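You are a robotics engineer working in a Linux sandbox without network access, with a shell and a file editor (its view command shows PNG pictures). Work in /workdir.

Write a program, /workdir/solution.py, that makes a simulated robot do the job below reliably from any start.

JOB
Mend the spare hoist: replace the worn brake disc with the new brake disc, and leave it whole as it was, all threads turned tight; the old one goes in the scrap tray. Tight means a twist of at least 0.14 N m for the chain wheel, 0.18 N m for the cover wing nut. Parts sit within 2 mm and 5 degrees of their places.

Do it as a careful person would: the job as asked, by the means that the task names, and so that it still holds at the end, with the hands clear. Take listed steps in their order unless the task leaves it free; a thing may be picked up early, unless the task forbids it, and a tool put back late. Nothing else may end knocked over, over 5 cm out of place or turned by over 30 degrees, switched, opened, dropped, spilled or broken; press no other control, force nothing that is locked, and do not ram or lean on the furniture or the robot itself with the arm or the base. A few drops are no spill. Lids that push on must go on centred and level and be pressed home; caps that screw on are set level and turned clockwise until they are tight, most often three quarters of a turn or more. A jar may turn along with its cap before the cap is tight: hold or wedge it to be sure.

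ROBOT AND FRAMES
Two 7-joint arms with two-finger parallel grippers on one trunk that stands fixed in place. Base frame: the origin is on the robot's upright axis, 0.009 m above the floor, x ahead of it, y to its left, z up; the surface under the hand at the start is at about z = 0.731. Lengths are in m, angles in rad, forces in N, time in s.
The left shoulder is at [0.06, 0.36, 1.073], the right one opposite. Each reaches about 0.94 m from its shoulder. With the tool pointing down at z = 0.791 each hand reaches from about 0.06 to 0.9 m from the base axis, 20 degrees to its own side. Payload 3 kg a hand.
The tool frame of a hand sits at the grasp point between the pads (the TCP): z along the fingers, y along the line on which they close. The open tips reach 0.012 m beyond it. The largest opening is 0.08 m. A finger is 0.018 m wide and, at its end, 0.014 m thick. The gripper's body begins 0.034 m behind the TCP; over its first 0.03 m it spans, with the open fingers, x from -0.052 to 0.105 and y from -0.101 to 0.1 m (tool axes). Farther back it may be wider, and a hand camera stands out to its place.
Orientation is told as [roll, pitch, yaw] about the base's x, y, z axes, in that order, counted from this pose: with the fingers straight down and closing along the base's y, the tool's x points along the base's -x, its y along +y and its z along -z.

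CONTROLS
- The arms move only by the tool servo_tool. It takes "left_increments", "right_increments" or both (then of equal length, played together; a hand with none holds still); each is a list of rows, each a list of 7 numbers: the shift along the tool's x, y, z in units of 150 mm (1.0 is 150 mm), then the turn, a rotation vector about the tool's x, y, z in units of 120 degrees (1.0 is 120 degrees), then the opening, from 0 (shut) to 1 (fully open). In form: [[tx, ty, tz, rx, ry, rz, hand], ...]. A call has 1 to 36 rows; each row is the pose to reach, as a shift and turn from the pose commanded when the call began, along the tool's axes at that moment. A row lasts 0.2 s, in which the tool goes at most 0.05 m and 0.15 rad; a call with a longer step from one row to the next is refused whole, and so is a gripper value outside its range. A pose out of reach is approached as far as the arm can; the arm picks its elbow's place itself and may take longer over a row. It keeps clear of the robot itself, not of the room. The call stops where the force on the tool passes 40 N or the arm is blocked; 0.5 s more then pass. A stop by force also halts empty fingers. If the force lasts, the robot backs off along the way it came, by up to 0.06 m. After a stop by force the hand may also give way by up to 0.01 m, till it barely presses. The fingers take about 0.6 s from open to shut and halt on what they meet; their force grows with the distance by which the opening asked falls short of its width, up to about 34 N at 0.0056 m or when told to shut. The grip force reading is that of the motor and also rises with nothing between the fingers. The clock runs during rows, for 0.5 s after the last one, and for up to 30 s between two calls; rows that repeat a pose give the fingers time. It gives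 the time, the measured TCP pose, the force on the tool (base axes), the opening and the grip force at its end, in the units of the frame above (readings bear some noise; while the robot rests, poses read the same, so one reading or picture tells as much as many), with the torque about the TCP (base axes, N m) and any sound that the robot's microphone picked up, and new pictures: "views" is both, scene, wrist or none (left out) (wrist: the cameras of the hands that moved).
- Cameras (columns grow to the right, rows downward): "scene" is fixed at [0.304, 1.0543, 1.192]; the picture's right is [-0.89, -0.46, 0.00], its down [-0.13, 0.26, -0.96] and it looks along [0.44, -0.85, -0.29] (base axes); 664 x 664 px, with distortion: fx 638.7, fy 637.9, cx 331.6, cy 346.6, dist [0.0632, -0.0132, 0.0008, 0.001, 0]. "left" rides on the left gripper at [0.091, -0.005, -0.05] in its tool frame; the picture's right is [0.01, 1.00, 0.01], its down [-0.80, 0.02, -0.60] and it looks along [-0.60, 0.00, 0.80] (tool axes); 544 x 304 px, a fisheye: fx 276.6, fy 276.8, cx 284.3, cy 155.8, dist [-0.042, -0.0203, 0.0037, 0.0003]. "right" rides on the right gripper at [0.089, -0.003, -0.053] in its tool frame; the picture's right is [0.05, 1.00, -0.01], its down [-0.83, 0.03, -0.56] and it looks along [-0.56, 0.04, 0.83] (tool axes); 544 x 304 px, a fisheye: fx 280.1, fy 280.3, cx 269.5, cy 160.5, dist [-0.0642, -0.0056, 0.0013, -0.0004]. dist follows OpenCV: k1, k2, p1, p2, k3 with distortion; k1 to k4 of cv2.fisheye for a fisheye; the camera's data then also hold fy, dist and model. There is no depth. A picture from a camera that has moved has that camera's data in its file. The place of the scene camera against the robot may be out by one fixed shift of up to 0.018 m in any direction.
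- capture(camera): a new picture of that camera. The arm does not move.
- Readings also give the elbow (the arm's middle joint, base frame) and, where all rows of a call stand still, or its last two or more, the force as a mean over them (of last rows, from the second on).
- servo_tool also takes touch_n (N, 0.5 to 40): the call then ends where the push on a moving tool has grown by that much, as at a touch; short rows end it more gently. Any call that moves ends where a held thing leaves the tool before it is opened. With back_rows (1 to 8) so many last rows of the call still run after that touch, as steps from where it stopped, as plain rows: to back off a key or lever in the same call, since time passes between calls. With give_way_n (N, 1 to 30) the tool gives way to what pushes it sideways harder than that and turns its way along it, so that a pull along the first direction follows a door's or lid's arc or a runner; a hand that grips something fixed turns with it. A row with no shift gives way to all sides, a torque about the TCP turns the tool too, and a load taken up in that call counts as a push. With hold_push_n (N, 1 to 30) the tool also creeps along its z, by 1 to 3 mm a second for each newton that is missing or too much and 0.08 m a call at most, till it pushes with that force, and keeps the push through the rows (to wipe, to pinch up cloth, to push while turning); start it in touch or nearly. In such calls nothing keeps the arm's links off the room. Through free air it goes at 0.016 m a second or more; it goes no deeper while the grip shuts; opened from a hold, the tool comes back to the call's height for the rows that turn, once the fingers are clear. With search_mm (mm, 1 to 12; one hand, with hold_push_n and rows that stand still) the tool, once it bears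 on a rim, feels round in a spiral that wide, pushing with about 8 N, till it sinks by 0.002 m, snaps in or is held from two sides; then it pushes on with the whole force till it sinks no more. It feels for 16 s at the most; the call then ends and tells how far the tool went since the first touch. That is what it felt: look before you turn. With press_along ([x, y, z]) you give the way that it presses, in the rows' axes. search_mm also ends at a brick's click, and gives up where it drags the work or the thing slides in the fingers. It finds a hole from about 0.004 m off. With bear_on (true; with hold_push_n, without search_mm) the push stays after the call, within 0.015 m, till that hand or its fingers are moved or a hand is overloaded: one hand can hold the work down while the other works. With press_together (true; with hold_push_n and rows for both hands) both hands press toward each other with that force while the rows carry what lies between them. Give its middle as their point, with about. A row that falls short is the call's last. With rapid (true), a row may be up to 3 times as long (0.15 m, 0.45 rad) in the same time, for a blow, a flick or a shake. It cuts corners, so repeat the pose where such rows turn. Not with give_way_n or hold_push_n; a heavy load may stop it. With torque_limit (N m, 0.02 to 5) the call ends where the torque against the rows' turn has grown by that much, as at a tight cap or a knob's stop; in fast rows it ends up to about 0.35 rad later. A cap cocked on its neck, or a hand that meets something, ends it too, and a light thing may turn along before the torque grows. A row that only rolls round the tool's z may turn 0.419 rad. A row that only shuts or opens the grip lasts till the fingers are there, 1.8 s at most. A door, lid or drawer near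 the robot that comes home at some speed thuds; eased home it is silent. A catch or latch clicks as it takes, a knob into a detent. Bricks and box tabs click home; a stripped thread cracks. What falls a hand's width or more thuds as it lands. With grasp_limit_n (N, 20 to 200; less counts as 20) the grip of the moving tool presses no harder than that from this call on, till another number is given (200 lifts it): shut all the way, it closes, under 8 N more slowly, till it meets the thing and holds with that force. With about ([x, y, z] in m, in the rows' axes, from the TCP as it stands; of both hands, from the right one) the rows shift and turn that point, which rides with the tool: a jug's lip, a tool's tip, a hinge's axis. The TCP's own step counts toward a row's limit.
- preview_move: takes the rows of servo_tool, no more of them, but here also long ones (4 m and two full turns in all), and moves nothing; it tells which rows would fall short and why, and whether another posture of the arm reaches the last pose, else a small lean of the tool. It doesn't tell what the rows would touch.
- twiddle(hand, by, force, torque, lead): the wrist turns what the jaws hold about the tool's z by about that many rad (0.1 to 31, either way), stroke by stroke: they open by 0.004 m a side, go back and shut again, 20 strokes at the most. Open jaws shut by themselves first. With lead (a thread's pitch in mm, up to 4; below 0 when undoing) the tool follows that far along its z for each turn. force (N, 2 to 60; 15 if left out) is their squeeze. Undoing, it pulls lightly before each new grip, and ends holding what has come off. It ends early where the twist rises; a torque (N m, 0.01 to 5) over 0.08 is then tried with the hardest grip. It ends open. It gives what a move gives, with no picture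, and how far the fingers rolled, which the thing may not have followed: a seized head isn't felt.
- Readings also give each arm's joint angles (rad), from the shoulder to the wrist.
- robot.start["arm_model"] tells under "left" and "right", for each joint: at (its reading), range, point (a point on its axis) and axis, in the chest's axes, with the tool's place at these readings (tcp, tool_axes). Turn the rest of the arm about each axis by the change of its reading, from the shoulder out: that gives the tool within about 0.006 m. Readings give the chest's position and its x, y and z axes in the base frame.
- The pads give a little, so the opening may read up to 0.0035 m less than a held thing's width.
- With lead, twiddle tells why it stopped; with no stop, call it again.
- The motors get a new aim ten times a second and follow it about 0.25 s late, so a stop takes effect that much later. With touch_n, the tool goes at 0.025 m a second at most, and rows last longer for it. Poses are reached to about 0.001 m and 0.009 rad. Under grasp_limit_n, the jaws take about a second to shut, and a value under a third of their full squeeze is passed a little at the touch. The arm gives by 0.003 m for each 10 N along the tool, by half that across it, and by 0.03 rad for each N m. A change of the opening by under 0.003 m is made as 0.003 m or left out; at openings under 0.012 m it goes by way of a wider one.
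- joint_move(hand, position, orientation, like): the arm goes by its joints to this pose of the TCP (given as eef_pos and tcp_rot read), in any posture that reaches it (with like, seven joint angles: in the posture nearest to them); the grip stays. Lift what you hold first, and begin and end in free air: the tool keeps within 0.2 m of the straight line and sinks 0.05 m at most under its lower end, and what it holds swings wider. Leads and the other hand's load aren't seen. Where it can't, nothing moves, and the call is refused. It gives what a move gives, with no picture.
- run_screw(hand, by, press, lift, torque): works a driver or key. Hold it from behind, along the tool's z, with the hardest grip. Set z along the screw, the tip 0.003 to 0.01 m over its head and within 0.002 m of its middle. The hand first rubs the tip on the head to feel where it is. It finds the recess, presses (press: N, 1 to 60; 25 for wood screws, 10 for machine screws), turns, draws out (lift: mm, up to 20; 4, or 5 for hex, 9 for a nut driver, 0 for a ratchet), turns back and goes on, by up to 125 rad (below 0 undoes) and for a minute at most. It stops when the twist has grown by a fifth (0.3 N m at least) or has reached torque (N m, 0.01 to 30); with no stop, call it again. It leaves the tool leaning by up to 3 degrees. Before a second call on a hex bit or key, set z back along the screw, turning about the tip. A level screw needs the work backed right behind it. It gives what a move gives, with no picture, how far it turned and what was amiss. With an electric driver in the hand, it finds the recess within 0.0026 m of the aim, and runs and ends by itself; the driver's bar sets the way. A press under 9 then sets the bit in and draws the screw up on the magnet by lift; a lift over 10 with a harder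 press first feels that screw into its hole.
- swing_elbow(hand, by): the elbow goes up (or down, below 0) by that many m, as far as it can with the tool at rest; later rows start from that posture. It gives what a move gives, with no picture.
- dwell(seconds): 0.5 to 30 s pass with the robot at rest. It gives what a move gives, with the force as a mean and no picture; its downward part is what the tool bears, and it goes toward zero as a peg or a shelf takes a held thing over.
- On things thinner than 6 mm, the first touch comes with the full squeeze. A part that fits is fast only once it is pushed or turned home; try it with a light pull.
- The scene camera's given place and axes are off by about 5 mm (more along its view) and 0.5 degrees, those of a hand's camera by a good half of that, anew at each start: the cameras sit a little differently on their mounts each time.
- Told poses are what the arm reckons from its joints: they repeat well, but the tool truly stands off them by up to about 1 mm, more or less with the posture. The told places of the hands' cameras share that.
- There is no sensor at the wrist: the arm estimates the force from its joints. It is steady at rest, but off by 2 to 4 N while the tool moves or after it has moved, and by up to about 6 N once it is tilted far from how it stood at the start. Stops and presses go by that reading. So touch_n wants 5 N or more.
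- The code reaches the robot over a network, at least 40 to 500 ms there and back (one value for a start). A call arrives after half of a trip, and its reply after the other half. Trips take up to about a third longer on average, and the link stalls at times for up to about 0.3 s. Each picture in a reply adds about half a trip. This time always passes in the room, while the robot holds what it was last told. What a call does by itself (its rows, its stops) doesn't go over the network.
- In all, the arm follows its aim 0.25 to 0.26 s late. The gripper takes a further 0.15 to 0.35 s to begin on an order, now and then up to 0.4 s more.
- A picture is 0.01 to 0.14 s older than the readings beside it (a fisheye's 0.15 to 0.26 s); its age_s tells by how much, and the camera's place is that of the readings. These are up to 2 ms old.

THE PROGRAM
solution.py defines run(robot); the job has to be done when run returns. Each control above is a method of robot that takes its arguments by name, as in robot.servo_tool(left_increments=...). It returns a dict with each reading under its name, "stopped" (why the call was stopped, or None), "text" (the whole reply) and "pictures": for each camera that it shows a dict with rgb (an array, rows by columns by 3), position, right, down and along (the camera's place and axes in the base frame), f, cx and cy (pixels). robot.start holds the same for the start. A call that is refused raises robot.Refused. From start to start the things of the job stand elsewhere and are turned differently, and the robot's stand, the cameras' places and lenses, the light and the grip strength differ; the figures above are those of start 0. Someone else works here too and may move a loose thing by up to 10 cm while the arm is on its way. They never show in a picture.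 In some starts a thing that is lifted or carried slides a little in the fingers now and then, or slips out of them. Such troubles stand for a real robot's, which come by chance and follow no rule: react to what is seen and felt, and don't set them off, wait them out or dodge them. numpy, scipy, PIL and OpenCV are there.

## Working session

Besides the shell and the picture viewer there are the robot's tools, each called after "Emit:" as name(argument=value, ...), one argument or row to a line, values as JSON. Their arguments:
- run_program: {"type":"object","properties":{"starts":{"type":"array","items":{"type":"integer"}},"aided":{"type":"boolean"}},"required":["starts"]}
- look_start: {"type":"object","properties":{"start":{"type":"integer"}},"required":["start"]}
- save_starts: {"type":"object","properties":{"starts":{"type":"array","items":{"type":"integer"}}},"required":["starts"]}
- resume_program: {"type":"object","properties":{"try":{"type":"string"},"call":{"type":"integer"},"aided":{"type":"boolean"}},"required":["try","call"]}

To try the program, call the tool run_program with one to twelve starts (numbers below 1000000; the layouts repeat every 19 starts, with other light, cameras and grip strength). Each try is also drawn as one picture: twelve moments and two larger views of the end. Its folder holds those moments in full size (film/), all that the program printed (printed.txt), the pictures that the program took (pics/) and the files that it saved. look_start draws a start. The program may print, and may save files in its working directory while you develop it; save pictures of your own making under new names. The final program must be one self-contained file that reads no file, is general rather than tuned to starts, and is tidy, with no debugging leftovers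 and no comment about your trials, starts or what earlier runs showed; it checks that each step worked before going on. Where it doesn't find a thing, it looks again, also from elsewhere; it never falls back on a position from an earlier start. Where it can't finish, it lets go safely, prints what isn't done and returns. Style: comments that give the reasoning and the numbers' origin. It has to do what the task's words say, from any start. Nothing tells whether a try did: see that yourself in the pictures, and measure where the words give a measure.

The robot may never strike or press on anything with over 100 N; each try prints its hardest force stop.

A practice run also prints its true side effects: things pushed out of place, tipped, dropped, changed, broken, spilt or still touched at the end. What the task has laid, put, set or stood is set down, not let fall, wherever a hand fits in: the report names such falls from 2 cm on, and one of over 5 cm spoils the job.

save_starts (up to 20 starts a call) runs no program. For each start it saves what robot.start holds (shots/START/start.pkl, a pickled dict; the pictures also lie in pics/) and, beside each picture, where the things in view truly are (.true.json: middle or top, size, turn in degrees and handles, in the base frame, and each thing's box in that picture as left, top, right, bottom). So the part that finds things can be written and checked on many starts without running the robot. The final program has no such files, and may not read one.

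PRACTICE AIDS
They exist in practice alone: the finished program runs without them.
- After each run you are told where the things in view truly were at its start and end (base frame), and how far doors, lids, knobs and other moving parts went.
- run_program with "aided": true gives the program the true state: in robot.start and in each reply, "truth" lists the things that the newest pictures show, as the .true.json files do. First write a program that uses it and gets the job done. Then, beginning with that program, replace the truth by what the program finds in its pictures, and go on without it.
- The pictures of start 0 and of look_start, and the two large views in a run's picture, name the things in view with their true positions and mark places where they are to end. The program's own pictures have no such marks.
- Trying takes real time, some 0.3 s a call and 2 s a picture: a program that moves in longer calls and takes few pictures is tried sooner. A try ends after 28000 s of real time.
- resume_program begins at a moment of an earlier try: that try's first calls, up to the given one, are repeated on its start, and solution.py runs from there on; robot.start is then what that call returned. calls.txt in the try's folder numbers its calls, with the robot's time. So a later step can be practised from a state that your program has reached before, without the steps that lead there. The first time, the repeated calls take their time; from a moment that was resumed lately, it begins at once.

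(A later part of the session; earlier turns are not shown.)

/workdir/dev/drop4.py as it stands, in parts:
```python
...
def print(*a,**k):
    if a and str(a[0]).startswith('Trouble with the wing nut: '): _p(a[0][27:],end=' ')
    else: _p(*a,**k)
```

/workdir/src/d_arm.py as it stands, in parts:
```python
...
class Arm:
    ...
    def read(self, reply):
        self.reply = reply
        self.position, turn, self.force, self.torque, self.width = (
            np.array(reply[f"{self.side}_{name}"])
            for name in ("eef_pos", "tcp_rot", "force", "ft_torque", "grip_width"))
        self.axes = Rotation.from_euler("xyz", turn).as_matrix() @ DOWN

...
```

```bash
cd /workdir && cat src/e_bench.py
```

```text
# --------------------------------------------------------------------------
# The bench: moving about and finding things
# --------------------------------------------------------------------------

# Points on the hand, in the tool's axes: its wide body, the plug and the camera on its sides, the wrist.
HAND = np.array([(x, y, z) for x in (-0.03, 0.03) for y in np.linspace(-0.1, 0.1, 11) for z in (-0.034, -0.1)]
                + [(x, y, -0.05) for x in (-0.052, 0.105) for y in (-0.025, 0.025)]
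                + [(x, y, z) for x, y in circle(0.045, sides=12) for z in np.linspace(-0.22, -0.1, 7)])
# The hoist from above as circles (x along the studs, y, radius): its body, its two posts, its hook.
FOOTPRINT = np.array([(0, 0, 0.06), (STUD, 0, 0.015), (-STUD, 0, 0.015), (0, 0.095, 0.03)])
BASE_PLATE = np.array([0.097, 0.078, 0.012])  # One of its upper corners, from the hoist's foot.
# Poses over the dome (x, y, z, yaw, lean; mirrored for the right arm). Seeing the cover
# from all round tells an error in the camera's mount apart from the cover's own place.
SURVEY = [(-0.02, 0, 0.13, 0, 0), (0, 0, 0.07, 1.3, 0), (0, 0.06, 0.06, 0, 0), (0, -0.06, 0.06, 0, 0),
          (0, 0, 0.07, -1.57, 0), (0, 0, 0.05, -3.14, 0.2), (-0.04, 0, 0.06, -3.14, 0.57)]
LOOKOUTS = (0.58, 0.2), (0.64, 0.3), (0.62, 0.14), (0.5, 0.3)  # For the left hand; mirrored for the right.
VANTAGES = np.array([(0, 0, 0), (-0.1, 0, 0), (0, 0.13, 0), (0, -0.13, 0)])  # Where to look for what is missing.
VEERS = (0, 0, 0.8, -0.8, 1.6, -1.6) * 2  # Further tries come from other sides, in case something is in the way.
TOLD_TABLE = 0.731  # Good to a centimetre.
HEADROOM = 0.06  # With the TCP this far over the dome, any held part clears the hoist.


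class Part:
    """One part: its kind, the arm that handles it, its seat, and where its foot is now."""

    def __init__(self, kind, arm, scale, yaw=0.0, aside=np.zeros(3)):
        self.kind, self.arm, self.scale = kind, arm, scale
        self.seat = arm.dome + scale * (aside + kind.seat * UP)
        self.place, self.yaw = self.seat.copy(), yaw
        self.pose = kind  # Or one of its fallen ones.
        self.width = kind.width * scale
        self.opening = self.width + kind.play
        self.spot = None  # Where it waits on the table.
        self.entry = 0.0  # How far above its seat its thread or fit takes hold.
        self.hold = None  # While it is held: the hand's yaw against its own.
        self.left_at = arm.middle_yaw  # The hand's yaw when it last let go.
        self.setbacks = 0  # How often the present step has failed.

    @property
    def on_axis(self):
        return apart(self.place, self.seat) < 0.004

    @property
    def axis(self):
        """The places where it may be on its shaft or stud."""
        return self.seat + np.outer(np.arange(0, 0.02, 0.001), UP)

    @property
    def poses(self):
        """The ways in which it may lie. It does not fall over unless something has gone wrong."""
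        return (self.kind, *self.kind.fallen) if self.setbacks else (self.kind,)

    def tcp(self, foot, yaw, lean):
        """Where the TCP is when it holds the part with its foot at `foot`."""
        if self.kind.lean:
            return foot - attitude(yaw, lean) @ PINCH
        return foot + (self.kind.tips * self.scale + TIP) * UP


class Bench:
    """The arms, and what is known of the things before them."""

    def __init__(self, robot):
        self.arms = Arm(robot, "left"), Arm(robot, "right")
        self.busy = set(self.arms)
        self.travel_height = 1.05
        self.scale, self.stud_yaw = 1.0, 0.0
        self.table = self.dome = self.tray = None
        self.parts = []

    # ---- Moving about

    def nearer_arm(self, place):
        return min(self.arms, key=lambda arm: apart(place, arm.shoulder))

    def reachable(self, places):
        """Those places that a hand gets to. The parts pictured on the upright leaflet seem to lie beyond them."""
        places = np.reshape(places, (-1, 3))
        out = np.min([apart(places, arm.shoulder) for arm in self.arms], 0)
        return places[(0.25 < out) & (out < REACH + 0.1)]

    def retire(self, arm):
        """Take an arm back to its own side."""
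        arm.then(z=max(arm.aim[2], self.travel_height)).then([0.38, 0.48 * arm.sign, 1.1], yaw=0, lean=0).go()
        self.busy.discard(arm)

    def travel(self, arm, at, yaw, lean=0.0, opening=None):
        """Go up, across above the hoist, and gently down to `at`; or straight there if it is hardly aside."""
        for other in self.busy - {arm}:
            self.retire(other)
        self.busy.add(arm)
        if apart(arm.aim, at) + 0.1 * np.abs(arm.aim[3:5] - [yaw, lean]).sum() > 0.015:
            arm.then(z=max(arm.aim[2], self.travel_height))
            arm.then(at, z=max(at[2], self.travel_height), yaw=yaw, lean=lean, opening=opening).go()
        arm.then(at, yaw=yaw, lean=lean, opening=opening).creep()

    def limber_up(self, arm):
        """Give an arm a fresh posture.

        As it works, its first and third joints wind up against each other. At this
        place the upper arm stands upright, so they unwind without swinging the tool.
        """
        self.travel(arm, np.r_[arm.shoulder + [0.555, 0], 1.1], 0)
        arm.unwind()

    def clear_yaw(self, arm, at, lean, wish, period=ROUND):
        """A yaw that keeps the hand off the hoist and within reach: if it can, `wish` or whole periods from it."""
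        def cost(yaw):
            points = (at - arm.dome + HAND @ attitude(yaw, lean).T) @ about_z(self.stud_yaw) / self.scale
            gap = np.maximum((apart(points[:, None], FOOTPRINT) - FOOTPRINT[:, 2]).min(1), points[:, 2] + 0.015).min()
            short = apart(at, arm.within_reach(at, yaw, lean))
            askew, away = (abs(nearest(yaw, wish, whole) - wish) for whole in (period, 2 * np.pi))
            return 1000 * (max(0.015 - gap, 0) + short) + 8 * askew + away

        # The last joint turns 2.86 rad either way from 45 degrees inward of the arm's own direction.
        middle = arm.bearing(at) - arm.sign * np.pi / 4
        yaws = wish + ROUND * np.arange(-64, 65)
        return min(yaws[abs(yaws - middle) < 2.86], key=cost)

    @staticmethod
    def leaning_yaw(arm, place):
        """A leaning hand leans toward the robot, but 30 degrees off: in line with the forearm the wrist would lock."""
        return arm.bearing(place) - arm.sign * np.radians(150)

    def grip_yaw(self, part):
        """The hand's yaw for taking a part."""
        arm, kind = part.arm, part.pose
        if part.on_axis and kind.lean:  # The hand has room only between the studs.
            return nearest(self.stud_yaw + np.pi / 2, -np.pi * arm.sign, np.pi)
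        if part.on_axis:
            return nearest(part.yaw + kind.across, arm.middle_yaw, kind.period)
        easiest = self.leaning_yaw(arm, part.place) if kind.lean else part.left_at
        wish = nearest(part.yaw + kind.across, easiest + VEERS[part.setbacks], kind.period)
        return self.clear_yaw(arm, part.tcp(part.place, wish, kind.lean), kind.lean, wish, kind.period)

    def allot_spots(self, parts, taken):
        """Give each part a place on the bare table between the hoist and the robot, well apart from all else."""
        for part in parts:
            offsets = np.mgrid[-0.29:-0.185:0.01, -0.3:0.305:0.01].reshape(2, -1).T
            spots = self.dome[:2] + offsets
            crowding = np.maximum(apart(spots, part.arm.shoulder) + 0.1 - REACH, 0)  # It may get moved by 0.1 m.
            for place, room in taken:
                crowding += np.maximum(max(part.kind.room, room) - apart(spots, place), 0)
            part.spot = np.r_[spots[np.argmin(20 * crowding + np.linalg.norm(offsets, axis=1))], self.table]
            taken = taken + [(part.spot, part.kind.room)]

    # ---- Finding things

    def overview(self, x, y):
        """Find the hoist, the tray and the new disc roughly, with both hands high up; the disc's place."""
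        self.busy, views = set(self.arms), []
        for arm in sorted(self.arms, key=lambda arm: abs(arm.aim[1])):
            arm.then([x, y * arm.sign, 1.12], yaw=0, lean=0.22, opening=0).go()  # Shut fingers hide least.
            views.append(arm.look())
        foot = TOLD_TABLE - TABLE + COVER.seat
        places = [grid_about([0.68, 0, foot + rise], 0.3, 0.003) for rise in np.arange(-0.02, 0.035, 0.01)]
        merit, place, yaw = match(views, COVER, 1.0, places)
        if merit < 0.15:
            raise Trouble("the hoist is not to be seen")
        self.dome, self.stud_yaw = place + COVER.height * UP, nearest(yaw, -np.pi / 2, np.pi)
        self.table, self.travel_height = self.dome[2] + TABLE, self.dome[2] + HEADROOM
        trays = [(apart(tray, view.eye), tray) for view in views for tray in self.trays_in(view, self.dome, 0.55)]
        if not trays:
            raise Trouble("the scrap tray is not to be seen")
        self.tray = min(trays, key=lambda found: found[0])[1]
        places = [grid_about([0.68, 0, self.table + REST + rise], 0.5, 0.003) for rise in (-0.01, 0.01)]
        merit, disc, _ = max((match([view], NEW_DISC, 1.0, self.reachable(places)) for view in views), key=MERIT)
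        if merit < 0.15:
            raise Trouble("the new disc is not to be seen")
        return disc

    def view_hoist(self, arm):
        views = []
        for x, y, z, yaw, lean in SURVEY:
            at = arm.within_reach(self.dome + [x, y, z], yaw * arm.sign, lean)
            self.travel(arm, at, yaw * arm.sign, lean, WIDE_OPEN)
            views.append(arm.look())
        return views

    def feel_dome(self, arm):
        """All heights count from the dome's top, so it is felt at three spots."""
        self.travel(arm, self.dome + (TIP + 0.03) * UP, arm.middle_yaw, opening=0)
        heights = []
        for aside in circle(0.004, sides=3):
            arm.then(self.dome[:2] + aside).go()
            heights.append(arm.touch(self.dome[2] + TIP - 0.02))
            arm.then(z=heights[-1] + 0.012)
        self.dome[2] = np.median(heights) - TIP
        self.travel_height = self.dome[2] + HEADROOM
        arm.then(z=self.travel_height).go()

    def measure_hoist(self, arm, views):
        """Find the cover in one arm's views, and with it that arm's camera mount; the cover's yaw and scale."""
        def best_state(scale, mount, places, yaws):
            merit, place, yaw = match([view.remount(mount) for view in views], COVER, scale, places, yaws)
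            return np.r_[merit, place, yaw, scale, mount]

        def refine(state):
            for _ in range(3):
                state[2] = self.dome[2] + state[4] * COVER.seat
                state = fit(views, COVER, state, [0.01, 0.01, 0.0005, 0.1, 0.04] + [0.003] * 3 + [0.006] * 3)
            return best_state(state[4], state[5:], state[:3], [state[3]])

        shifts = np.linspace(-0.008, 0.008, 5)  # A camera sits about 3 mm off its told place, at worst thrice that.
        guesses = [best_state(scale, np.r_[right, down, np.zeros(4)],
                              grid_about(self.dome + scale * COVER.seat * UP, 0.02, 0.002), [self.stud_yaw])
                   for scale, right, down in product((0.92, 0.96, 1.0, 1.04, 1.08), shifts, shifts)]
        for guess in sorted(guesses, key=MERIT, reverse=True)[:5]:
            merit, x, y, _, yaw, scale, *mount = refine(guess[1:])
            if merit > 0.33:  # The cover's own edges give about 0.5, wrong ones half of that at most.
                arm.dome, arm.mount = np.r_[x, y, self.dome[2]], np.array(mount)
                return yaw, scale
        raise Trouble("the hoist's cover is not to be made out")

    def find_nut(self, side, views):
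        """The wing nut on one stud, with the way its wings point and how far it sits short of tight."""
        stud = side * STUD * about_z(self.stud_yaw)[:, 0]
        nut = Part(NUT, self.nearer_arm(self.dome + stud), self.scale, aside=stud)
        merit, place, yaw = match(views[nut.arm], NUT, self.scale, [nut.seat + 0.001 * k * UP for k in range(5)])
        if merit < 0.12:
            raise Trouble("a wing nut is not to be seen on its stud")
        state = fit(views[nut.arm], NUT, np.r_[place, yaw, self.scale], [0.001, 0.001, 0.002, 0.2, 0])
        nut.seat[:2], nut.place, nut.yaw = state[:2], state[:3], state[3]
        return nut

    def list_parts(self, disc):
        """Measure the hoist and list its parts in the order in which they come off, then the new disc."""
        main = self.nearer_arm(self.dome)
        views = {arm: self.view_hoist(arm) for arm in sorted(self.arms, key=lambda arm: arm is main)}
        self.feel_dome(main)
        self.stud_yaw, self.scale = np.mean([self.measure_hoist(arm, views[arm]) for arm in self.arms], 0)
        self.dome, self.table = main.dome, self.dome[2] + TABLE * self.scale
        nuts = [self.find_nut(side, views) for side in (-1, 1)]
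        cover, cap, wheel = (Part(kind, main, self.scale, self.stud_yaw) for kind in (COVER, CAP, WHEEL))
        worn = Part(WORN_DISC, self.nearer_arm(self.tray), self.scale)
        new = Part(NEW_DISC, self.nearer_arm(disc), self.scale)
        new.place = np.r_[disc[:2], self.table + REST]
        self.locate(new)
        self.parts = [*nuts, cover, cap, wheel, worn, new]
        self.allot_spots([wheel, cap, *nuts, cover, new, worn], [(new.place, 0.17), (self.tray, 0.17)])

    def survey(self):
        """Find everything, beginning anew from another lookout if something is missing."""
        for lookout in LOOKOUTS:
            try:
                return self.list_parts(self.overview(*lookout))
            except Trouble as trouble:
                print(f"Looking again, as {trouble}.")
            for arm in self.arms:
                self.retire(arm)
        raise Trouble("the things for the job were not all found")

    def trays_in(self, view, about, span):
        """The middles of the red rectangles of a tray's size in a view; seen aslant, its walls add to that."""
        step = 0.002
        grid = grid_about(np.r_[about[:2], self.table + TRAY_RIM], span, step)
        red = view.tinted(grid, REDDISH)
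        # The hoist and its cover are much the same colour.
        for top in [self.dome] + [part.place + COVER.height * UP for part in self.parts if part.kind is COVER]:
            red &= ~Prism(circle(0.085, sides=12), TABLE, 0).hides(grid - top, view.eye - top)
        trays = []
        for outline in cv2.findContours(red.astype(np.uint8), cv2.RETR_EXTERNAL, cv2.CHAIN_APPROX_SIMPLE)[0]:
            middle, sides, _ = cv2.minAreaRect(outline)
            if (np.abs(step * np.sort(sides) - [0.116, 0.141]).max() < 0.028
                    and cv2.contourArea(outline) > 0.78 * np.prod(sides)):
                trays.append(np.r_[grid[0, 0, :2] + step * np.array(middle), self.table + TRAY_FLOOR])
        return trays

    def locate_tray(self, arm):
        """See where the tray is now. The camera looks straight down, and ahead of what the hand holds."""
        yaw, lean = self.leaning_yaw(arm, self.tray), WORN_DISC.lean
        for shift in [VANTAGES[0], *VANTAGES]:
            at = np.r_[self.tray[:2], self.travel_height] + about_z(yaw) @ [0.07, 0, 0] + shift
            self.travel(arm, arm.within_reach(at, yaw, lean), yaw, lean)
            view = arm.look()
            for tray in self.trays_in(view, self.tray, 0.25):
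                moved, self.tray = apart(tray, self.tray), tray
                if moved < 0.025:
                    return view
        raise Trouble("the scrap tray is not to be seen")

    def vacant(self, part, places):
        """Those places that hold nothing like a part: no screw of the base plate, nor the other nut or disc."""
        places = np.reshape(places, (-1, 3))
        from_foot = (places - np.r_[self.dome[:2], self.table]) @ about_z(self.stud_yaw)
        places = places[(abs(from_foot) > self.scale * BASE_PLATE + 0.015).any(1)]
        for other in self.parts:
            if other is not part and other.kind.shape is part.kind.shape:
                places = places[apart(places, other.place) > 0.8 * part.width]
        return places

    def resting_places(self, part, about):
        """Where a lost part may have come to rest: round about, on its shaft or stud, or, a nut, on the cover."""
        levels = [0, TRAY_FLOOR, REST] if part.kind.lean else [0]
        around = self.reachable([grid_about(np.r_[about[:2], self.table + level], 0.16, 0.002) for level in levels])
        places = [around, part.axis]
        if part.kind is NUT:
            flange = grid_about(np.r_[self.dome[:2], part.seat[2]], STUD, 0.002)
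            places.append(flange[abs(apart(flange, self.dome) - 0.045) < 0.012])
        return self.vacant(part, np.vstack(places))

    def look_round(self, arm, about):
        """Three pictures from above. Fingers and shadows, which may pass for a nut in one, move between them."""
        # The hand stays clear of the robot's body, and this side of the hoist, as the tall leaflet stands behind it.
        middle, views = [np.clip(about[0], 0.35, self.dome[0]) - 0.03, about[1]], []
        for aside in circle(0.05, sides=3):
            self.travel(arm, arm.within_reach(np.r_[middle + aside, self.travel_height], 0, 0.25), 0, 0.25, 0)
            views.append(arm.look())
        return views

    def likeliest(self, part, views, places):
        """The best match's merit, and a copy of the part that lies so."""
        guess = copy(part)
        matches = [(*match(views, pose, self.scale, places), pose) for pose in part.poses]
        merit, guess.place, guess.yaw, guess.pose = max(matches, key=MERIT)
        return merit, guess

    def guesses(self, part):
        """Copies of a part at the places where it may be: where it was left, then what is most like it from above."""
        yield copy(part)
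        for about in part.place + VANTAGES:
            views, places = self.look_round(part.arm, about), self.resting_places(part, about)
            for _ in range(2):
                merit, guess = self.likeliest(part, views, places)
                places = places[apart(places, guess.place) > 0.03]
                if merit > part.kind.merit / 2.5:
                    yield guess

    def look_closely(self, part, guess):
        """Whether a part is about where it is guessed to be; if so, note its place and yaw.

        The first look is from the posture in which it will be taken. If that leaves a doubt, as the edge of the
        hand's shadow does, more come from either side; the more pictures, the less merit comes by chance.
        """
        arm, kind, views = part.arm, part.kind, []
        for veer, share in (0, 1), (0.6, 0.8), (-0.6, 0.7):
            wish = self.grip_yaw(guess) + veer
            at = guess.tcp(guess.place, wish, kind.lean) + 0.06 * UP
            yaw = self.clear_yaw(arm, at, kind.lean, wish)
            self.travel(arm, arm.within_reach(at, yaw, kind.lean), yaw, kind.lean, WIDE_OPEN)
            views.append(arm.look())
            places, free = (part.axis, UP) if guess.on_axis else (grid_about(guess.place, 0.025, 0.001), 1 - UP)
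            merit, seen = self.likeliest(part, views, self.vacant(part, places))
            if merit < kind.merit / 2:
                return False
            if merit > share * kind.merit:
                # From one side alone, a fallen nut looks like one that stands.
                if apart(seen.place, guess.place) < 0.01 and (veer or len(part.poses) == 1):
                    state = fit(views, seen.pose, np.r_[seen.place, seen.yaw, self.scale], [*0.002 * free, 0.1, 0])
                    part.place, part.pose = state[:3], seen.pose
                    part.yaw = nearest(state[3], part.yaw, seen.pose.period)
                    return True
                guess = seen
        return False

    def locate(self, part):
        if not any(self.look_closely(part, guess) for guess in self.guesses(part)):
            raise Trouble(f"the {part.kind.name} is not to be seen")
```

```bash
cd /workdir && cat src/f_job.py; cat dev/drop4.py dev/log2.py dev/res.py dev/lg.sh
```

```text
# --------------------------------------------------------------------------
# The job
# --------------------------------------------------------------------------

LONGEST_THREAD = 0.024
SEATED = 0.002


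class Job(Bench):
    # ---- Taking and leaving parts

    @staticmethod
    def shut(part):
        arm = part.arm
        for _ in range(2):  # The gripper may begin late.
            arm.then(opening=0).play(grasp_limit_n=part.kind.squeeze)
            if abs(arm.width - part.width) < 0.0025:
                break
        else:
            raise Trouble("the fingers did not close on it squarely")
        if part.hold is None:
            part.hold = arm.aim[3] - part.yaw

    @staticmethod
    def let_go(part):
        arm = part.arm
        if part.hold is not None:
            part.yaw, part.left_at, part.hold = arm.aim[3] - part.hold, arm.aim[3], None
        least = arm.aim[5] or arm.width + 0.006  # Shut fingers may have caught it where it is wider.
        return arm.open_to(np.clip(least, part.opening, WIDE_OPEN))

    def feel_top(self, part, foot, yaw):
        """Come down on a part with the fingertips; how much higher it stands than with its foot at `foot`."""
        arm, kind = part.arm, part.kind
        top = part.tcp(foot + (kind.height - kind.tips) * self.scale * UP, yaw, kind.lean)
        self.travel(arm, top + 0.012 * UP, yaw, kind.lean, kind.feel * self.scale)
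        return arm.touch(top[2] - 0.005) - top[2]

    @staticmethod
    def comes_up(part):
        """Pull lightly at the held part; if it stays where it is, ease off again."""
        arm, height, before = part.arm, part.arm.aim[2], part.arm.position[2]
        arm.then(z=height + part.kind.pull, rest=2).play()
        if arm.position[2] - before > 0.002:
            return True
        arm.then(z=height, rest=1)
        return False

    def straddle_disc(self, disc, at, yaw):
        """A disc is so thin that the fingers go by its felt top, to just above what it lies on."""
        arm, rise = disc.arm, self.feel_top(disc, disc.place, yaw)
        if disc.on_axis and disc.place[2] + rise < disc.seat[2] - 0.004:  # That was the bare ratchet.
            disc.place = np.r_[self.dome[:2] - [0.12, 0], self.table]
            raise Trouble("it is not on the shaft")
        arm.then(z=arm.aim[2] + 0.003).open_to(disc.opening)
        arm.then(at + (max(rise, -0.001) + 0.0003) * UP, step=0.0012, rest=2).play()

    def stand_up(self, nut):
        """Take a fallen nut by its wing tips, lean the hand over its hub, and let it tip onto its foot."""
        arm = nut.arm
        self.travel(arm, nut.place + (TIP + 0.03) * UP, self.grip_yaw(nut), opening=0.05)
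        arm.touch(nut.place[2] + TIP - 0.005)
        nut.hold = nut.pose.across
        arm.then(opening=0, rest=5).then(z=arm.aim[2] + 0.02, step=0.003, rest=5).go(grasp_limit_n=NUT.squeeze)
        if arm.empty:
            raise Trouble("the fingers missed its wings")
        # From 39 degrees it rights itself. The wrist goes to the side, away from the hoist, and stays off the table.
        yaw, lean = arm.bearing(nut.spot) - arm.sign * np.pi / 2, np.radians(min(nut.pose.tilt - 39, 85))
        at = nut.spot + (0.005 - (HAND @ attitude(yaw, lean)[2]).min()) * UP
        self.travel(arm, at + 0.035 * UP, yaw, lean)
        arm.then(at, step=0.0012, rest=2).play(touch_n=6)
        nut.place, nut.pose = nut.spot, NUT
        self.let_go(nut)
        self.limber_up(arm)
        self.locate(nut)
        if nut.pose is not NUT:
            raise Trouble("it fell over again")

    def take_up(self, part):
        """Take a part from wherever it is and lift it above the hoist."""
        arm, kind = part.arm, part.kind
        self.limber_up(arm)
        if not part.on_axis or (part.setbacks and not kind.lean):  # On the dark ratchet a disc is felt, not seen.
            self.locate(part)
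        if part.pose is not kind:
            self.stand_up(part)
        yaw = self.grip_yaw(part)
        at = part.tcp(part.place, yaw, kind.lean)
        if kind.lean:
            self.straddle_disc(part, at, yaw)
        else:
            self.travel(arm, at + 0.03 * UP, yaw, opening=part.opening + (0 if part.on_axis else 0.011))
            arm.then(at).creep()
        if kind is NUT and not part.on_axis:
            part.hold = 0  # Fingers that stand askew turn the wings into line, or catch their tips and can move it so.
        self.shut(part)
        if kind.pitch and part.on_axis:
            self.unscrew(part)
        arm.then(z=min(arm.aim[2] + 0.05, self.travel_height), step=0.005).then(z=self.travel_height).go()
        self.shut(part)

    def set_down(self, part, place, lean):
        """Lower the held part until it stands at `place`, and leave it there."""
        arm = part.arm
        wish = self.leaning_yaw(arm, place) if lean else arm.aim[3]
        yaw = self.clear_yaw(arm, part.tcp(place, wish, lean), lean, wish)
        at = part.tcp(place, yaw, lean)
        self.travel(arm, at + 0.025 * UP, yaw, lean)
        arm.touch(at[2] - 0.015)
        part.place = place
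        self.let_go(part).then(z=arm.aim[2] + 0.05, step=0.015).go()

    def put_aside(self, part):
        self.take_up(part)
        self.set_down(part, part.spot, 0)
        self.locate(part)

    def scrap(self, disc):
        self.take_up(disc)
        self.locate_tray(disc.arm)
        self.set_down(disc, self.tray, np.radians(22))  # Leaning more, the hand would bear on the tray's rim.
        view = self.locate_tray(disc.arm)
        if match([view], disc.kind, self.scale, grid_about(self.tray, 0.035, 0.001))[0] < disc.kind.merit:
            raise Trouble("it is not to be seen in the tray")

    # ---- Threads

    def grip_anew(self, part, yaw):
        """Let go, roll the hand to `yaw` above the part, and take it again."""
        at = part.tcp(np.r_[part.seat[:2], max(part.place[2], part.seat[2])], yaw, 0)
        arm = self.let_go(part).then(at + part.kind.hop * UP, rest=1)
        arm.then(yaw=yaw, turn=0.4, rest=1).then(at, step=0.012).go()
        self.shut(part)

    @staticmethod
    def turn_to(part, yaw, turn=0.4, **options):
        """Turn a part on its thread, following its rise or fall; False if the turn was stopped."""
        arm, first = part.arm, part.arm.aim[3]
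        lead = part.kind.pitch / (2 * np.pi) * UP
        foot = np.maximum(part.place + lead * (yaw - first), part.seat)
        done = arm.then(z=part.tcp(foot, yaw, 0)[2], yaw=yaw, turn=turn, rest=1).play(**options)
        part.place = part.place + lead * (arm.aim[3] - first)
        return done

    def unscrew(self, part):
        """Undo the held part by half turns until it lifts, noting how long its thread is."""
        arm = part.arm
        while part.place[2] - part.seat[2] < LONGEST_THREAD:
            self.turn_to(part, arm.middle_yaw + np.pi / 2)
            if self.comes_up(part):
                part.entry = part.entry or part.place[2] - part.seat[2]
                return
            self.grip_anew(part, arm.aim[3] - np.pi)
        raise Trouble("it does not come off")

    def start_thread(self, part):
        """Set the held part on its thread and give it half a turn under a light push."""
        arm = part.arm
        self.slip_on(part, arm.middle_yaw + np.pi / 2)
        # If the part sits off the TCP, half a turn carries the TCP to the other side of the axis.
        opposite, height = 2 * part.seat - arm.position, arm.position[2] - part.kind.pitch / 2
        arm.then(z=arm.aim[2] - 0.002).then(opposite, z=height - 0.002, yaw=arm.middle_yaw - np.pi / 2).play()
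        arm.then(z=max(height, arm.position[2]), rest=1).play()
        part.place = part.place - part.kind.pitch / 2 * UP
        if self.comes_up(part):
            raise Trouble("its thread did not catch")

    def twists_tight(self, part):
        """Turn on a little and let go; whether that was against enough twist. If not, take hold again.

        Each move leaves another bias of up to 0.3 N m in the reading, so the
        twist is taken as the reading's drop when only the fingers open.
        """
        arm = part.arm
        self.turn_to(part, arm.aim[3] - 1.5 * part.kind.notch, 0.02)
        if arm.twist() - self.let_go(part).twist() >= part.kind.tight:
            return True
        self.shut(part)
        return False

    def screw_on(self, part):
        arm, kind = part.arm, part.kind
        self.take_up(part)
        self.start_thread(part)
        last = arm.middle_yaw - np.pi / 2
        while part.place[2] > part.seat[2] - 0.005:
            if arm.aim[3] < last + 0.3:
                self.grip_anew(part, arm.aim[3] + np.pi)
            # The last turn is slow: a hand that is stopped at speed overshoots, slips, and drags the part back.
            far = part.place[2] > part.seat[2] + kind.pitch + 0.001
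            turn, limit = (0.4, 0.5) if far else (kind.notch, kind.tight - 0.05)
            if not self.turn_to(part, last, turn, torque_limit=limit) and self.twists_tight(part):
                return self.check_seat(part, nearest(part.yaw + np.pi / 2, arm.middle_yaw, np.pi))
        raise Trouble("it does not get tight")

    # ---- Seats

    @staticmethod
    def find_hole(arm, height):
        """If a part has stopped with the TCP above this height, feel round till it sinks; whether it is down."""
        for _ in range(2):
            if arm.position[2] > height + 0.0015:
                arm.then(rest=2).play(search_mm=5, hold_push_n=8, press_along=(-arm.aim_axes[2]).tolist())
                arm.trim(1.0)
        return arm.position[2] < height + 0.005

    @staticmethod
    def find_studs(arm, height):
        """The same for the cover. It may have turned in the grip, and then stands on the studs, 0.016 m too high."""
        for yaw in arm.aim[3] + 0.02 * np.outer(range(1, 7), (1, -1)).ravel():
            if arm.position[2] > height + 0.01:
                arm.then(z=arm.position[2] + 0.005).then(yaw=yaw).go()
                arm.touch(height - 0.008)
        return arm.position[2] < height + 0.01

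    def slip_on(self, part, yaw):
        """Lower the held part over its shaft or studs."""
        arm, lean = part.arm, part.kind.lean
        part.place = part.seat + part.entry * UP
        rest = part.tcp(part.place, yaw, lean)
        self.travel(arm, rest + (arm.dome[2] + 0.008 - part.place[2]) * UP, yaw, lean)
        arm.then(rest[:2]).go()
        arm.touch(rest[2] - 0.008)
        if not (self.find_studs if part.kind is COVER else self.find_hole)(arm, rest[2]):
            raise Trouble("it does not go on")

    def check_seat(self, part, yaw):
        """Feel whether a part's top is as low as it should be."""
        part.place = part.seat + self.feel_top(part, part.seat, yaw) * UP
        part.arm.then(z=self.travel_height, step=0.015).go()
        if part.place[2] > part.seat[2] + SEATED:
            raise Trouble("it is not down on its seat")

    def lay_on(self, part):
        """Put the new disc or the cover on its seat, the cover the same way round as it was."""
        arm = part.arm
        self.take_up(part)
        part.place = part.seat
        yaw = self.grip_yaw(part) if part.kind.lean else nearest(self.stud_yaw + part.hold, arm.middle_yaw)
        self.slip_on(part, yaw)
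        self.let_go(part).then(z=arm.aim[2] + 0.025, step=0.01).go()
        self.check_seat(part, yaw)

    def press_on(self, cap):
        """Set the cap on the shaft and press it home with the fingertips; a push fit takes up to 25 N."""
        arm = cap.arm
        self.take_up(cap)
        cap.entry = 0.0013  # The last of its way is the push fit.
        self.slip_on(cap, arm.middle_yaw)
        self.let_go(cap).then(z=arm.aim[2] + 0.025, step=0.01).go()
        if self.feel_top(cap, cap.seat, arm.middle_yaw) < 0.004:
            for _ in range(8):
                arm.then(z=arm.aim[2] - 0.003, rest=2).play()
                if arm.force[2] > 30 or "snap" in arm.reply["text"]:
                    break
        arm.then(z=arm.position[2] + 0.012).go()
        self.check_seat(cap, arm.middle_yaw)

    # ---- The whole

    def free_hand(self, part):
        """After trouble: stand a loose part on the table, let go of a fast one, and lift the hand."""
        arm = part.arm
        if part.hold is not None and self.comes_up(part):
            arm.then(rest=5).play()  # Fingers that have lost their hold take a while to meet.
            if not arm.empty:
                arm.then(z=max(arm.aim[2], self.travel_height), step=0.01).go()
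                return self.set_down(part, part.spot, part.kind.lean)
            stayed = apart(arm.position, part.place) < 0.02
            part.place = np.r_[arm.position[:2], part.place[2] if stayed else self.table]
        self.let_go(part).then(z=max(arm.aim[2], self.travel_height), step=0.015).go()

    def carry_out(self, step, part):
        """Do a step, beginning anew from wherever the part is if it fails."""
        for attempt in range(len(VEERS)):
            part.setbacks = attempt
            try:
                if attempt:
                    self.free_hand(part)
                return step(part)
            except Trouble as trouble:
                print(f"Trouble with the {part.kind.name}: {trouble}.")
        self.free_hand(part)
        raise Trouble(f"every try with the {part.kind.name} failed")

    def steps(self):
        *nuts, cover, cap, wheel, worn, new = self.parts
        return [*((self.put_aside, part) for part in (*nuts, cover, cap, wheel)),
                (self.scrap, worn), (self.lay_on, new), (self.screw_on, wheel), (self.press_on, cap),
                (self.lay_on, cover), *((self.screw_on, nut) for nut in nuts)]


def run(robot):
    job, steps = Job(robot), []
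    try:
        job.survey()
        steps = job.steps()
        while steps:
            job.carry_out(*steps[0])
            del steps[0]
        print("The hoist is mended.")
    except Trouble as trouble:
        undone = [f"{step.__name__.replace('_', ' ')} the {part.kind.name}" for step, part in steps]
        print(f"Stopped: {trouble}. Not done: {', '.join(undone) or 'the whole job'}.")
    for arm in job.arms:
        try:
            job.retire(arm)
        except Trouble as trouble:
            print(f"The {arm.side} hand is not clear: {trouble}.")


# righting of tipped nuts
def run(robot):
    job=Job(robot); job.survey()
    rng=np.random.default_rng(int(job.dome[0]*1e7))
    _su=Job.stand_up
    def stand_up(self,nut):
        print('[%d r=%.2f>'%(nut.pose.tilt,apart(nut.place,job.dome)),end='')
        try: _su(self,nut)
        finally: print('%d]'%nut.pose.tilt,end=' ')
    Job.stand_up=stand_up
    global VEERS; VEERS=VEERS[:7]
    for nut in job.parts[:2]:
        arm=nut.arm
        try:
            job.carry_out(job.take_up,nut)
            for k in range(3):
                a=rng.uniform(-0.9,0.9); mid=np.r_[job.dome[:2]-rng.uniform(0.16,0.24)*np.array([np.cos(a),np.sin(a)]),job.table+rng.choice([0.05,0.2])]
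                if apart(mid,job.tray)<0.15 or apart(mid,job.parts[-1].place)<0.12 or apart(mid,arm.shoulder)>0.7 or min(apart(mid,n.place) for n in job.parts[:2] if n is not nut)<0.08: mid[:2]=nut.spot[:2]
                job.travel(arm,mid,job.clear_yaw(arm,mid,1.0,arm.bearing(mid)-arm.sign*rng.uniform(1.4,2.2)),1.0)
                arm.open_to(0.03).then(z=job.travel_height).go(); nut.hold=None; nut.place=np.r_[mid[:2],job.table]
                first=[1]
                def step(nut):
                    if first: first.pop(); raise Trouble('DROP')
                    job.take_up(nut)
                    T=[o for o in things(robot.capture(camera=arm.side)) if o['name']=='cover wing nut' and o['centre'][2]>job.dome[2]]
                    print('held',[o['tilt'] for o in T],end=' ')
                job.carry_out(step,nut)
            job.set_down(nut,nut.spot,0)
        except Trouble as t: print('TROUBLE',t)
        print()
_p=print
def print(*a,**k):
    if a and str(a[0]).startswith('Trouble with the wing nut: '): _p(a[0][27:],end=' ')
    else: _p(*a,**k)


import sys as _sys, json as _json, traceback as _tb
_LOG=open('log.txt','w'); _LOOKS=[]
def things(r):
    t=r.get('truth') or []
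    return t['things'] if isinstance(t,dict) else t
_SHORT={'hoist cover':'cover','cover wing nut':'nut','shaft cap':'cap','chain wheel':'wheel','worn brake disc':'worn','new brake disc':'new','scrap tray':'tray','disc rest':'rest','ratchet':'ratchet','bronze backing ring':'ring'}
_seen=[]
def _stack(f):
    names=[]
    while f:
        n=f.f_code.co_name
        if n in ('run','carry_out'): break
        if n not in ('play','<lambda>','go','_w','<dictcomp>'): names.append(n)
        f=f.f_back
    return '/'.join(names[::-1][-4:])
_read=Arm.read
def _logged(self,r):
    _read(self,r)
    if not hasattr(self,'aim'): return
    ex=[l.replace('the left tool went since the first touch','went').replace('the right tool went since the first touch','went') for l in r['text'].split('\n') if l.startswith(('heard','the ')) or 'out of reach' in l]
    now=[(_SHORT[o['name']],*o['centre'][:2],o['foot_top_z'][0],o['yaw'],o['tilt']) for o in things(r) if o['name'] in _SHORT]
    ch=[o for o in now if o not in _seen[-60:]]; _seen.extend(now)
    st=(r['stopped'] or '').split('hand): ')[-1]
    st='TOUCH' if 'changed by as much' in st else 'TORQUE' if 'torque grew' in st else st[:60]
    print('%.0f %s %s p=%s r=%s F=%s Tz=%.2f w=%s/%.0f j=%s %s %s %s'%(r['clock'],self.side[0].upper(),_stack(_sys._getframe(1)),self.position.tolist(),r[self.side+'_tcp_rot'],self.force.tolist(),self.torque[2],self.width,r[self.side+'_finger_force'],np.round(r[self.side+'_joint angles'],1)[[0,2,4,5,6]].tolist(),st,ex or '',ch or ''),file=_LOG,flush=True)
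Arm.read=_logged
def note(*a): print('##',*[np.round(x,4).tolist() if isinstance(x,(np.ndarray,float)) else x for x in a],file=_LOG,flush=True)
def _wrap(owner,name,after):
    f=owner[name] if isinstance(owner,dict) else getattr(owner,name)
    def _w(*a,**k):
        r=f(*a,**k); after(r,*a,**k); return r
    if isinstance(owner,dict): owner[name]=_w
    else: setattr(owner,name,_w)
def _after_look(v,arm):
    _LOOKS.append(dict(tag=_stack(_sys._getframe(2)),side=arm.side,mount=arm.mount.tolist(),t=arm.reply['clock'])); _json.dump(_LOOKS,open('looks.json','w')); note('look',len(_LOOKS)-1)
_wrap(Arm,'look',_after_look)
_wrap(globals(),'match',lambda r,v,k,*a,**kw: note('match',k.name,len(v),*r))
_wrap(globals(),'fit',lambda r,v,k,*a,**kw: note('fit',k.name,r))
_wrap(Bench,'trays_in',lambda r,*a: note('trays',*r))
_wrap(Job,'feel_top',lambda r,j,p,*a: note('feel',p.kind.name,round(1000*r,1),'entry',p.entry))
_wrap(Bench,'survey',lambda r,j: note('survey',j.scale,j.stud_yaw,j.table,*[a.dome for a in j.arms],*[p.spot[:2] for p in j.parts]))
_wrap(Arm,'twist',lambda r,a: note('twist',float(r)))
_ti=Trouble.__init__
def _tinit(self,*a): _ti(self,*a); note('TROUBLE',_stack(_sys._getframe(1)),*a)
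Trouble.__init__=_tinit
#!/usr/bin/env python3
# summary of runs: feels and troubles
import sys,glob,re
for d in sorted(sum([glob.glob('/workdir/runs/%s*'%a) for a in sys.argv[1:]],[])):
    L=open(d+'/log.txt').read().split('\n')
    feel=[l.split(' entry')[0].split()[-1] for l in L if l.startswith('## feel')]
    tw=[float(l.split()[2]) for l in L if l.startswith('## twist')]; feel+=['| twist']+['%.2f'%(a-b) for a,b in zip(tw[::2],tw[1::2])]
    t=0; out=[]
    for l in L:
        if l and not l.startswith(('##',' ')): t=l.split()[0]
        if 'crack' in l or 'thud' in l: out.append('   %s SOUND %s'%(t,l[l.index('heard'):][:40]))
        if 'TROUBLE' in l: out.append('   %s %s'%(t,l[11:150]))
        if 'passed its limit' in l or 'blocked' in l or 'out of reach' in l: out.append('   %s %s %s'%(t,'REACH' if 'out of reach' in l else 'FORCE',l.split()[2]))
    print(d.split('/')[-1],t,'feel',' '.join(feel)); 
    if out: print('\n'.join(out[:14]))
#!/bin/bash
# lg.sh run from to
awk -v a=$2 -v b=$3 '$1!="##"{t=$1} t>=a && t<=b' /workdir/runs/$1/log.txt | grep -v '^  ' | sed 's/it sank and bears.*the comm/SANK/; s/, /,/g' | cut -c1-${4:-230}
```

```bash
cd /workdir && for s in 0 5 14 17 149 154; do echo "== $s"; cut -c1-900 runs/048_start$s/printed.txt; done; ls runs/048_start0; ls runs/048_start0/pics | wc -l
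```

```text
== 0
DROP. [124 r=0.22>124] the fingers missed its wings. [124 r=0.22>124] the fingers missed its wings. [124 r=0.22>124] the fingers missed its wings. [124 r=0.22>124] the fingers missed its wings. [124 r=0.21>124] it slipped out of the left hand. [124 r=0.21>124] it fell over again. TROUBLE every try with the wing nut failed

DROP. the wing nut is not to be seen. [124 r=0.26>0] the wing nut is not to be seen. [124 r=0.37>124] the fingers missed its wings. the wing nut is not to be seen. [124 r=0.37>124] the fingers missed its wings. the wing nut is not to be seen. TROUBLE every try with the wing nut failed

== 5
DROP. held [0] DROP. [90 r=0.15>0] held [0] DROP. held [0] 
DROP. [90 r=0.32>0] held [0] DROP. the right hand cannot reach [ 0.654 -0.081  0.816]. the right hand met something on its way. the right hand cannot reach [ 0.654 -0.079  0.816]. the right hand cannot reach [ 0.654 -0.079  0.816]. the right hand met something on its way. the right hand met something on its way. TROUBLE every try with the wing nut failed

== 14
DROP. held [0] DROP. [124 r=0.13>124] it fell over again. [124 r=0.25>0] held [0] DROP. [124 r=0.19>0] held [0] 
DROP. held [0] DROP. [90 r=0.20>90] the fingers missed its wings. [124 r=0.23>0] held [0] DROP. [124 r=0.41>124] the fingers missed its wings. the wing nut is not to be seen. the wing nut is not to be seen. the wing nut is not to be seen. the wing nut is not to be seen. the wing nut is not to be seen. TROUBLE every try with the wing nut failed

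== 17
DROP. [124 r=0.16>0] held [0] DROP. held [0] DROP. held [0] 
DROP. held [1] TROUBLE it slipped out of the right hand

== 149
DROP. [180 r=0.13>124] it fell over again. [124 r=0.30>0] held [0] DROP. the wing nut is not to be seen. the wing nut is not to be seen. the wing nut is not to be seen. the wing nut is not to be seen. the wing nut is not to be seen. [124 r=0.43>124] the fingers missed its wings. TROUBLE every try with the wing nut failed

DROP. held [0] DROP. [90 r=0.23>0] it slipped out of the right hand. held [0] TROUBLE it slipped out of the right hand

== 154
TROUBLE it slipped out of the left hand

DROP. held [0] DROP. held [1] DROP. [90 r=0.14>90] it fell over again. [90 r=0.27>0] held [0] 
calls.txt
film
film.png
log.txt
looks.json
pics
printed.txt
solution.py
462
```

```bash
cd /workdir && python3 - <<'E'
import re
for s in (0,):
    L=open(f'runs/048_start{s}/log.txt').read().split('\n')
    t=0
    for l in L:
        if l and not l.startswith(('##',' ')):
            t=l.split()[0]
            m=re.findall(r"\('(?:nut|new)',[^)]*\)",l)
            if m and float(t)>150: print(t,l.split()[2],m)
        elif l.startswith(('## fit wing','## TROUBLE','## survey')): print(t,l[:170])
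E
```

```text
142 ## fit wing nut [0.7263, 0.1963, 0.8639, 3.0769, 0.984]
142 ## fit wing nut [0.7383, 0.0717, 0.863, 1.5463, 0.984]
172 ## survey 0.984 -1.4771 0.7307 [0.7322, 0.1339, 0.8891] [0.7315, 0.1331, 0.8891] [0.5122, 0.0239] [0.5422, 0.3339] [0.4622, -0.1161] [0.5422, 0.2439] [0.5422, 0.1339] [0.
193 take_up/unscrew/turn_to ["('nut', 0.726, 0.195, 0.864, -159.0, 0)"]
196 unscrew/grip_anew/let_go/open_to ["('nut', 0.726, 0.195, 0.864, -158.0, 0)"]
203 take_up/unscrew/turn_to ["('nut', 0.726, 0.195, 0.865, 22.0, 0)"]
214 take_up/unscrew/turn_to ["('nut', 0.726, 0.195, 0.865, -158.0, 0)"]
215 take_up/unscrew/comes_up ["('nut', 0.726, 0.195, 0.865, -159.0, 0)"]
224 take_up/unscrew/turn_to ["('nut', 0.726, 0.195, 0.866, 21.0, 0)"]
234 take_up/unscrew/turn_to ["('nut', 0.726, 0.195, 0.866, -158.0, 0)"]
236 take_up/unscrew/comes_up ["('nut', 0.726, 0.195, 0.866, -159.0, 0)"]
245 take_up/unscrew/turn_to ["('nut', 0.726, 0.195, 0.867, 22.0, 0)"]
255 take_up/unscrew/turn_to ["('nut', 0.726, 0.195, 0.868, -158.0, 0)"]
265 take_up/unscrew/turn_to ["('nut', 0.726, 0.195, 0.868, 22.0, 0)"]
276 take_up/unscrew/turn_to ["('nut', 0.726, 0.195, 0.869, -158.0, 0)"]
286 take_up/unscrew/turn_to ["('nut', 0.726, 0.195, 0.869, 22.0, 0)"]
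296 take_up/unscrew/turn_to ["('nut', 0.726, 0.195, 0.87, -158.0, 0)"]
307 take_up/unscrew/turn_to ["('nut', 0.726, 0.195, 0.87, 22.0, 0)"]
308 take_up/unscrew/comes_up ["('nut', 0.726, 0.195, 0.873, 22.0, 0)"]
312 take_up ["('nut', 0.726, 0.196, 0.933, 22.0, 0)"]
318 travel ["('nut', 0.567, 0.197, 0.926, -121.0, 57)"]
320 travel/creep ["('nut', 0.567, 0.198, 0.907, -121.0, 57)"]
321 open_to ["('nut', 0.694, 0.352, 0.727, 51.0, 143)"]
322 ## TROUBLE step DROP
439 ## fit wing nut [0.6955, 0.3518, 0.7307, 1.2666, 0.984]
459 take_up/stand_up/stand_up/touch ["('nut', 0.694, 0.352, 0.727, 50.0, 143)"]
466 step/take_up/stand_up/stand_up ["('new', 0.722, 0.384, 0.748, 64.0, 0)", "('nut', 0.694, 0.35, 0.727, 45.0, 143)"]
466 ## TROUBLE step/take_up/stand_up/stand_up the fingers missed its wings
537 ## fit wing nut [0.696, 0.3517, 0.7307, 0.892, 0.984]
570 take_up/stand_up/stand_up/touch ["('new', 0.722, 0.383, 0.747, 64.0, 0)"]
575 step/take_up/stand_up/stand_up ["('new', 0.722, 0.383, 0.748, 65.0, 0)", "('nut', 0.694, 0.35, 0.727, 42.0, 142)"]
575 ## TROUBLE step/take_up/stand_up/stand_up the fingers missed its wings
645 ## fit wing nut [0.6957, 0.3521, 0.7307, 0.8593, 0.984]
675 take_up/stand_up/stand_up/touch ["('new', 0.723, 0.383, 0.748, 65.0, 0)"]
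682 step/take_up/stand_up/stand_up ["('new', 0.713, 0.385, 0.748, 70.0, 0)", "('nut', 0.699, 0.348, 0.727, 33.0, 141)"]
682 ## TROUBLE step/take_up/stand_up/stand_up the fingers missed its wings
728 ## fit wing nut [0.6987, 0.3478, 0.7307, 0.9996, 0.984]
748 take_up/stand_up/stand_up/touch ["('new', 0.713, 0.385, 0.747, 70.0, 0)"]
755 step/take_up/stand_up/stand_up ["('new', 0.71, 0.375, 0.748, 74.0, 0)", "('nut', 0.698, 0.34, 0.726, 16.0, 131)"]
755 ## TROUBLE step/take_up/stand_up/stand_up the fingers missed its wings
793 ## fit wing nut [0.6997, 0.3378, 0.7307, 0.3315, 0.984]
823 take_up/stand_up/stand_up/touch ["('new', 0.705, 0.375, 0.738, 77.0, 20)", "('nut', 0.698, 0.339, 0.726, 17.0, 124)"]
828 step/take_up/stand_up/stand_up ["('new', 0.699, 0.378, 0.738, 73.0, 20)", "('nut', 0.699, 0.342, 0.731, 20.0, 90)"]
828 ## TROUBLE take_up/stand_up/stand_up/take_stop it slipped out of the left hand
877 ## fit wing nut [0.6975, 0.3439, 0.7307, 0.388, 0.984]
907 take_up/stand_up/stand_up/touch ["('new', 0.665, 0.392, 0.731, 73.0, 20)", "('nut', 0.696, 0.341, 0.725, 19.0, 90)"]
908 take_up/stand_up/stand_up/touch ["('new', 0.665, 0.392, 0.73, 73.0, 20)"]
913 step/take_up/stand_up/stand_up ["('nut', 0.693, 0.34, 0.744, 16.0, 90)"]
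921 take_up/stand_up/stand_up/travel ["('nut', 0.401, 0.16, 0.904, -144.0, 27)"]
924 take_up/stand_up/stand_up/travel ["('nut', 0.522, 0.031, 0.936, 162.0, 8)"]
931 stand_up/stand_up/travel/creep ["('nut', 0.523, 0.031, 0.805, 162.0, 8)"]
938 step/take_up/stand_up/stand_up ["('nut', 0.523, 0.031, 0.77, 162.0, 9)"]
939 stand_up/stand_up/let_go/open_to ["('nut', 0.478, 0.052, 0.725, -24.0, 118)"]
946 stand_up/stand_up/limber_up/travel ["('nut', 0.477, 0.052, 0.726, -24.0, 124)"]
1088 ## fit wing nut [0.4759, 0.0495, 0.7307, 5.8565, 0.984]
1088 ## TROUBLE step/take_up/stand_up/stand_up it fell over again
1098 ## TROUBLE  every try with the wing nut failed
1121 take_up/unscrew/turn_to ["('nut', 0.738, 0.071, 0.863, 23.0, 0)"]
1131 take_up/unscrew/turn_to ["('nut', 0.738, 0.071, 0.864, -157.0, 0)"]
1142 take_up/unscrew/turn_to ["('nut', 0.738, 0.071, 0.865, 23.0, 0)"]
1152 take_up/unscrew/turn_to ["('nut', 0.738, 0.071, 0.865, -157.0, 0)"]
1162 take_up/unscrew/turn_to ["('nut', 0.738, 0.071, 0.866, 23.0, 0)"]
1170 take_up/unscrew/grip_anew/shut ["('nut', 0.738, 0.071, 0.866, 22.0, 0)"]
1173 take_up/unscrew/turn_to ["('nut', 0.738, 0.071, 0.866, -157.0, 0)"]
1183 take_up/unscrew/turn_to ["('nut', 0.738, 0.071, 0.867, 23.0, 0)"]
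1193 take_up/unscrew/turn_to ["('nut', 0.738, 0.071, 0.868, -157.0, 0)"]
1204 take_up/unscrew/turn_to ["('nut', 0.738, 0.071, 0.868, 23.0, 0)"]
1214 take_up/unscrew/turn_to ["('nut', 0.738, 0.071, 0.869, -158.0, 0)"]
1225 take_up/unscrew/turn_to ["('nut', 0.738, 0.071, 0.869, 23.0, 0)"]
1235 take_up/unscrew/turn_to ["('nut', 0.738, 0.071, 0.87, -157.0, 0)"]
1245 take_up/unscrew/turn_to ["('nut', 0.738, 0.071, 0.87, 23.0, 0)"]
1247 take_up/unscrew/comes_up ["('nut', 0.738, 0.071, 0.873, 23.0, 0)"]
1250 take_up ["('nut', 0.738, 0.071, 0.933, 23.0, 0)"]
1257 travel ["('nut', 0.545, 0.337, 0.925, -125.0, 57)"]
1258 travel/creep ["('nut', 0.545, 0.337, 0.907, -125.0, 57)"]
1260 open_to ["('nut', 0.696, 0.535, 0.731, -127.0, 2)"]
1261 p=[0.5419, ["('nut', 0.696, 0.535, 0.731, -127.0, 0)"]
1261 ## TROUBLE step DROP
2006 ## TROUBLE step/take_up/locate the wing nut is not to be seen
2220 ## fit wing nut [0.6719, 0.3913, 0.7307, 3.5612, 0.984]
2241 take_up/stand_up/stand_up/touch ["('new', 0.664, 0.391, 0.727, 76.0, 22)"]
2247 step/take_up/stand_up/stand_up ["('new', 0.657, 0.386, 0.739, 84.0, 35)"]
2252 take_up/stand_up/stand_up/travel ["('new', 0.527, 0.343, 0.913, -48.0, 100)"]
2258 stand_up/stand_up/travel/creep ["('new', 0.527, 0.343, 0.782, -48.0, 100)"]
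2265 step/take_up/stand_up/stand_up ["('new', 0.527, 0.343, 0.747, -48.0, 100)"]
2266 stand_up/stand_up/let_go/open_to ["('new', 0.521, 0.342, 0.744, -19.0, 84)"]
2272 stand_up/stand_up/limber_up/travel ["('new', 0.442, 0.373, 0.731, 107.0, 0)"]
2973 ## TROUBLE take_up/stand_up/stand_up/locate the wing nut is not to be seen
3141 ## fit wing nut [0.4475, 0.3769, 0.7307, 4.3858, 0.984]
3163 take_up/stand_up/stand_up/touch ["('new', 0.442, 0.373, 0.731, 106.0, 0)"]
3169 ## TROUBLE step/take_up/stand_up/stand_up the fingers missed its wings
3912 ## TROUBLE step/take_up/locate the wing nut is not to be seen
4136 ## fit wing nut [0.4477, 0.3714, 0.7307, 3.6759, 0.984]
4163 step/take_up/stand_up/stand_up ["('new', 0.441, 0.372, 0.731, 106.0, 0)"]
4163 ## TROUBLE step/take_up/stand_up/stand_up the fingers missed its wings
4920 ## TROUBLE step/take_up/locate the wing nut is not to be seen
4932 ## TROUBLE  every try with the wing nut failed
```

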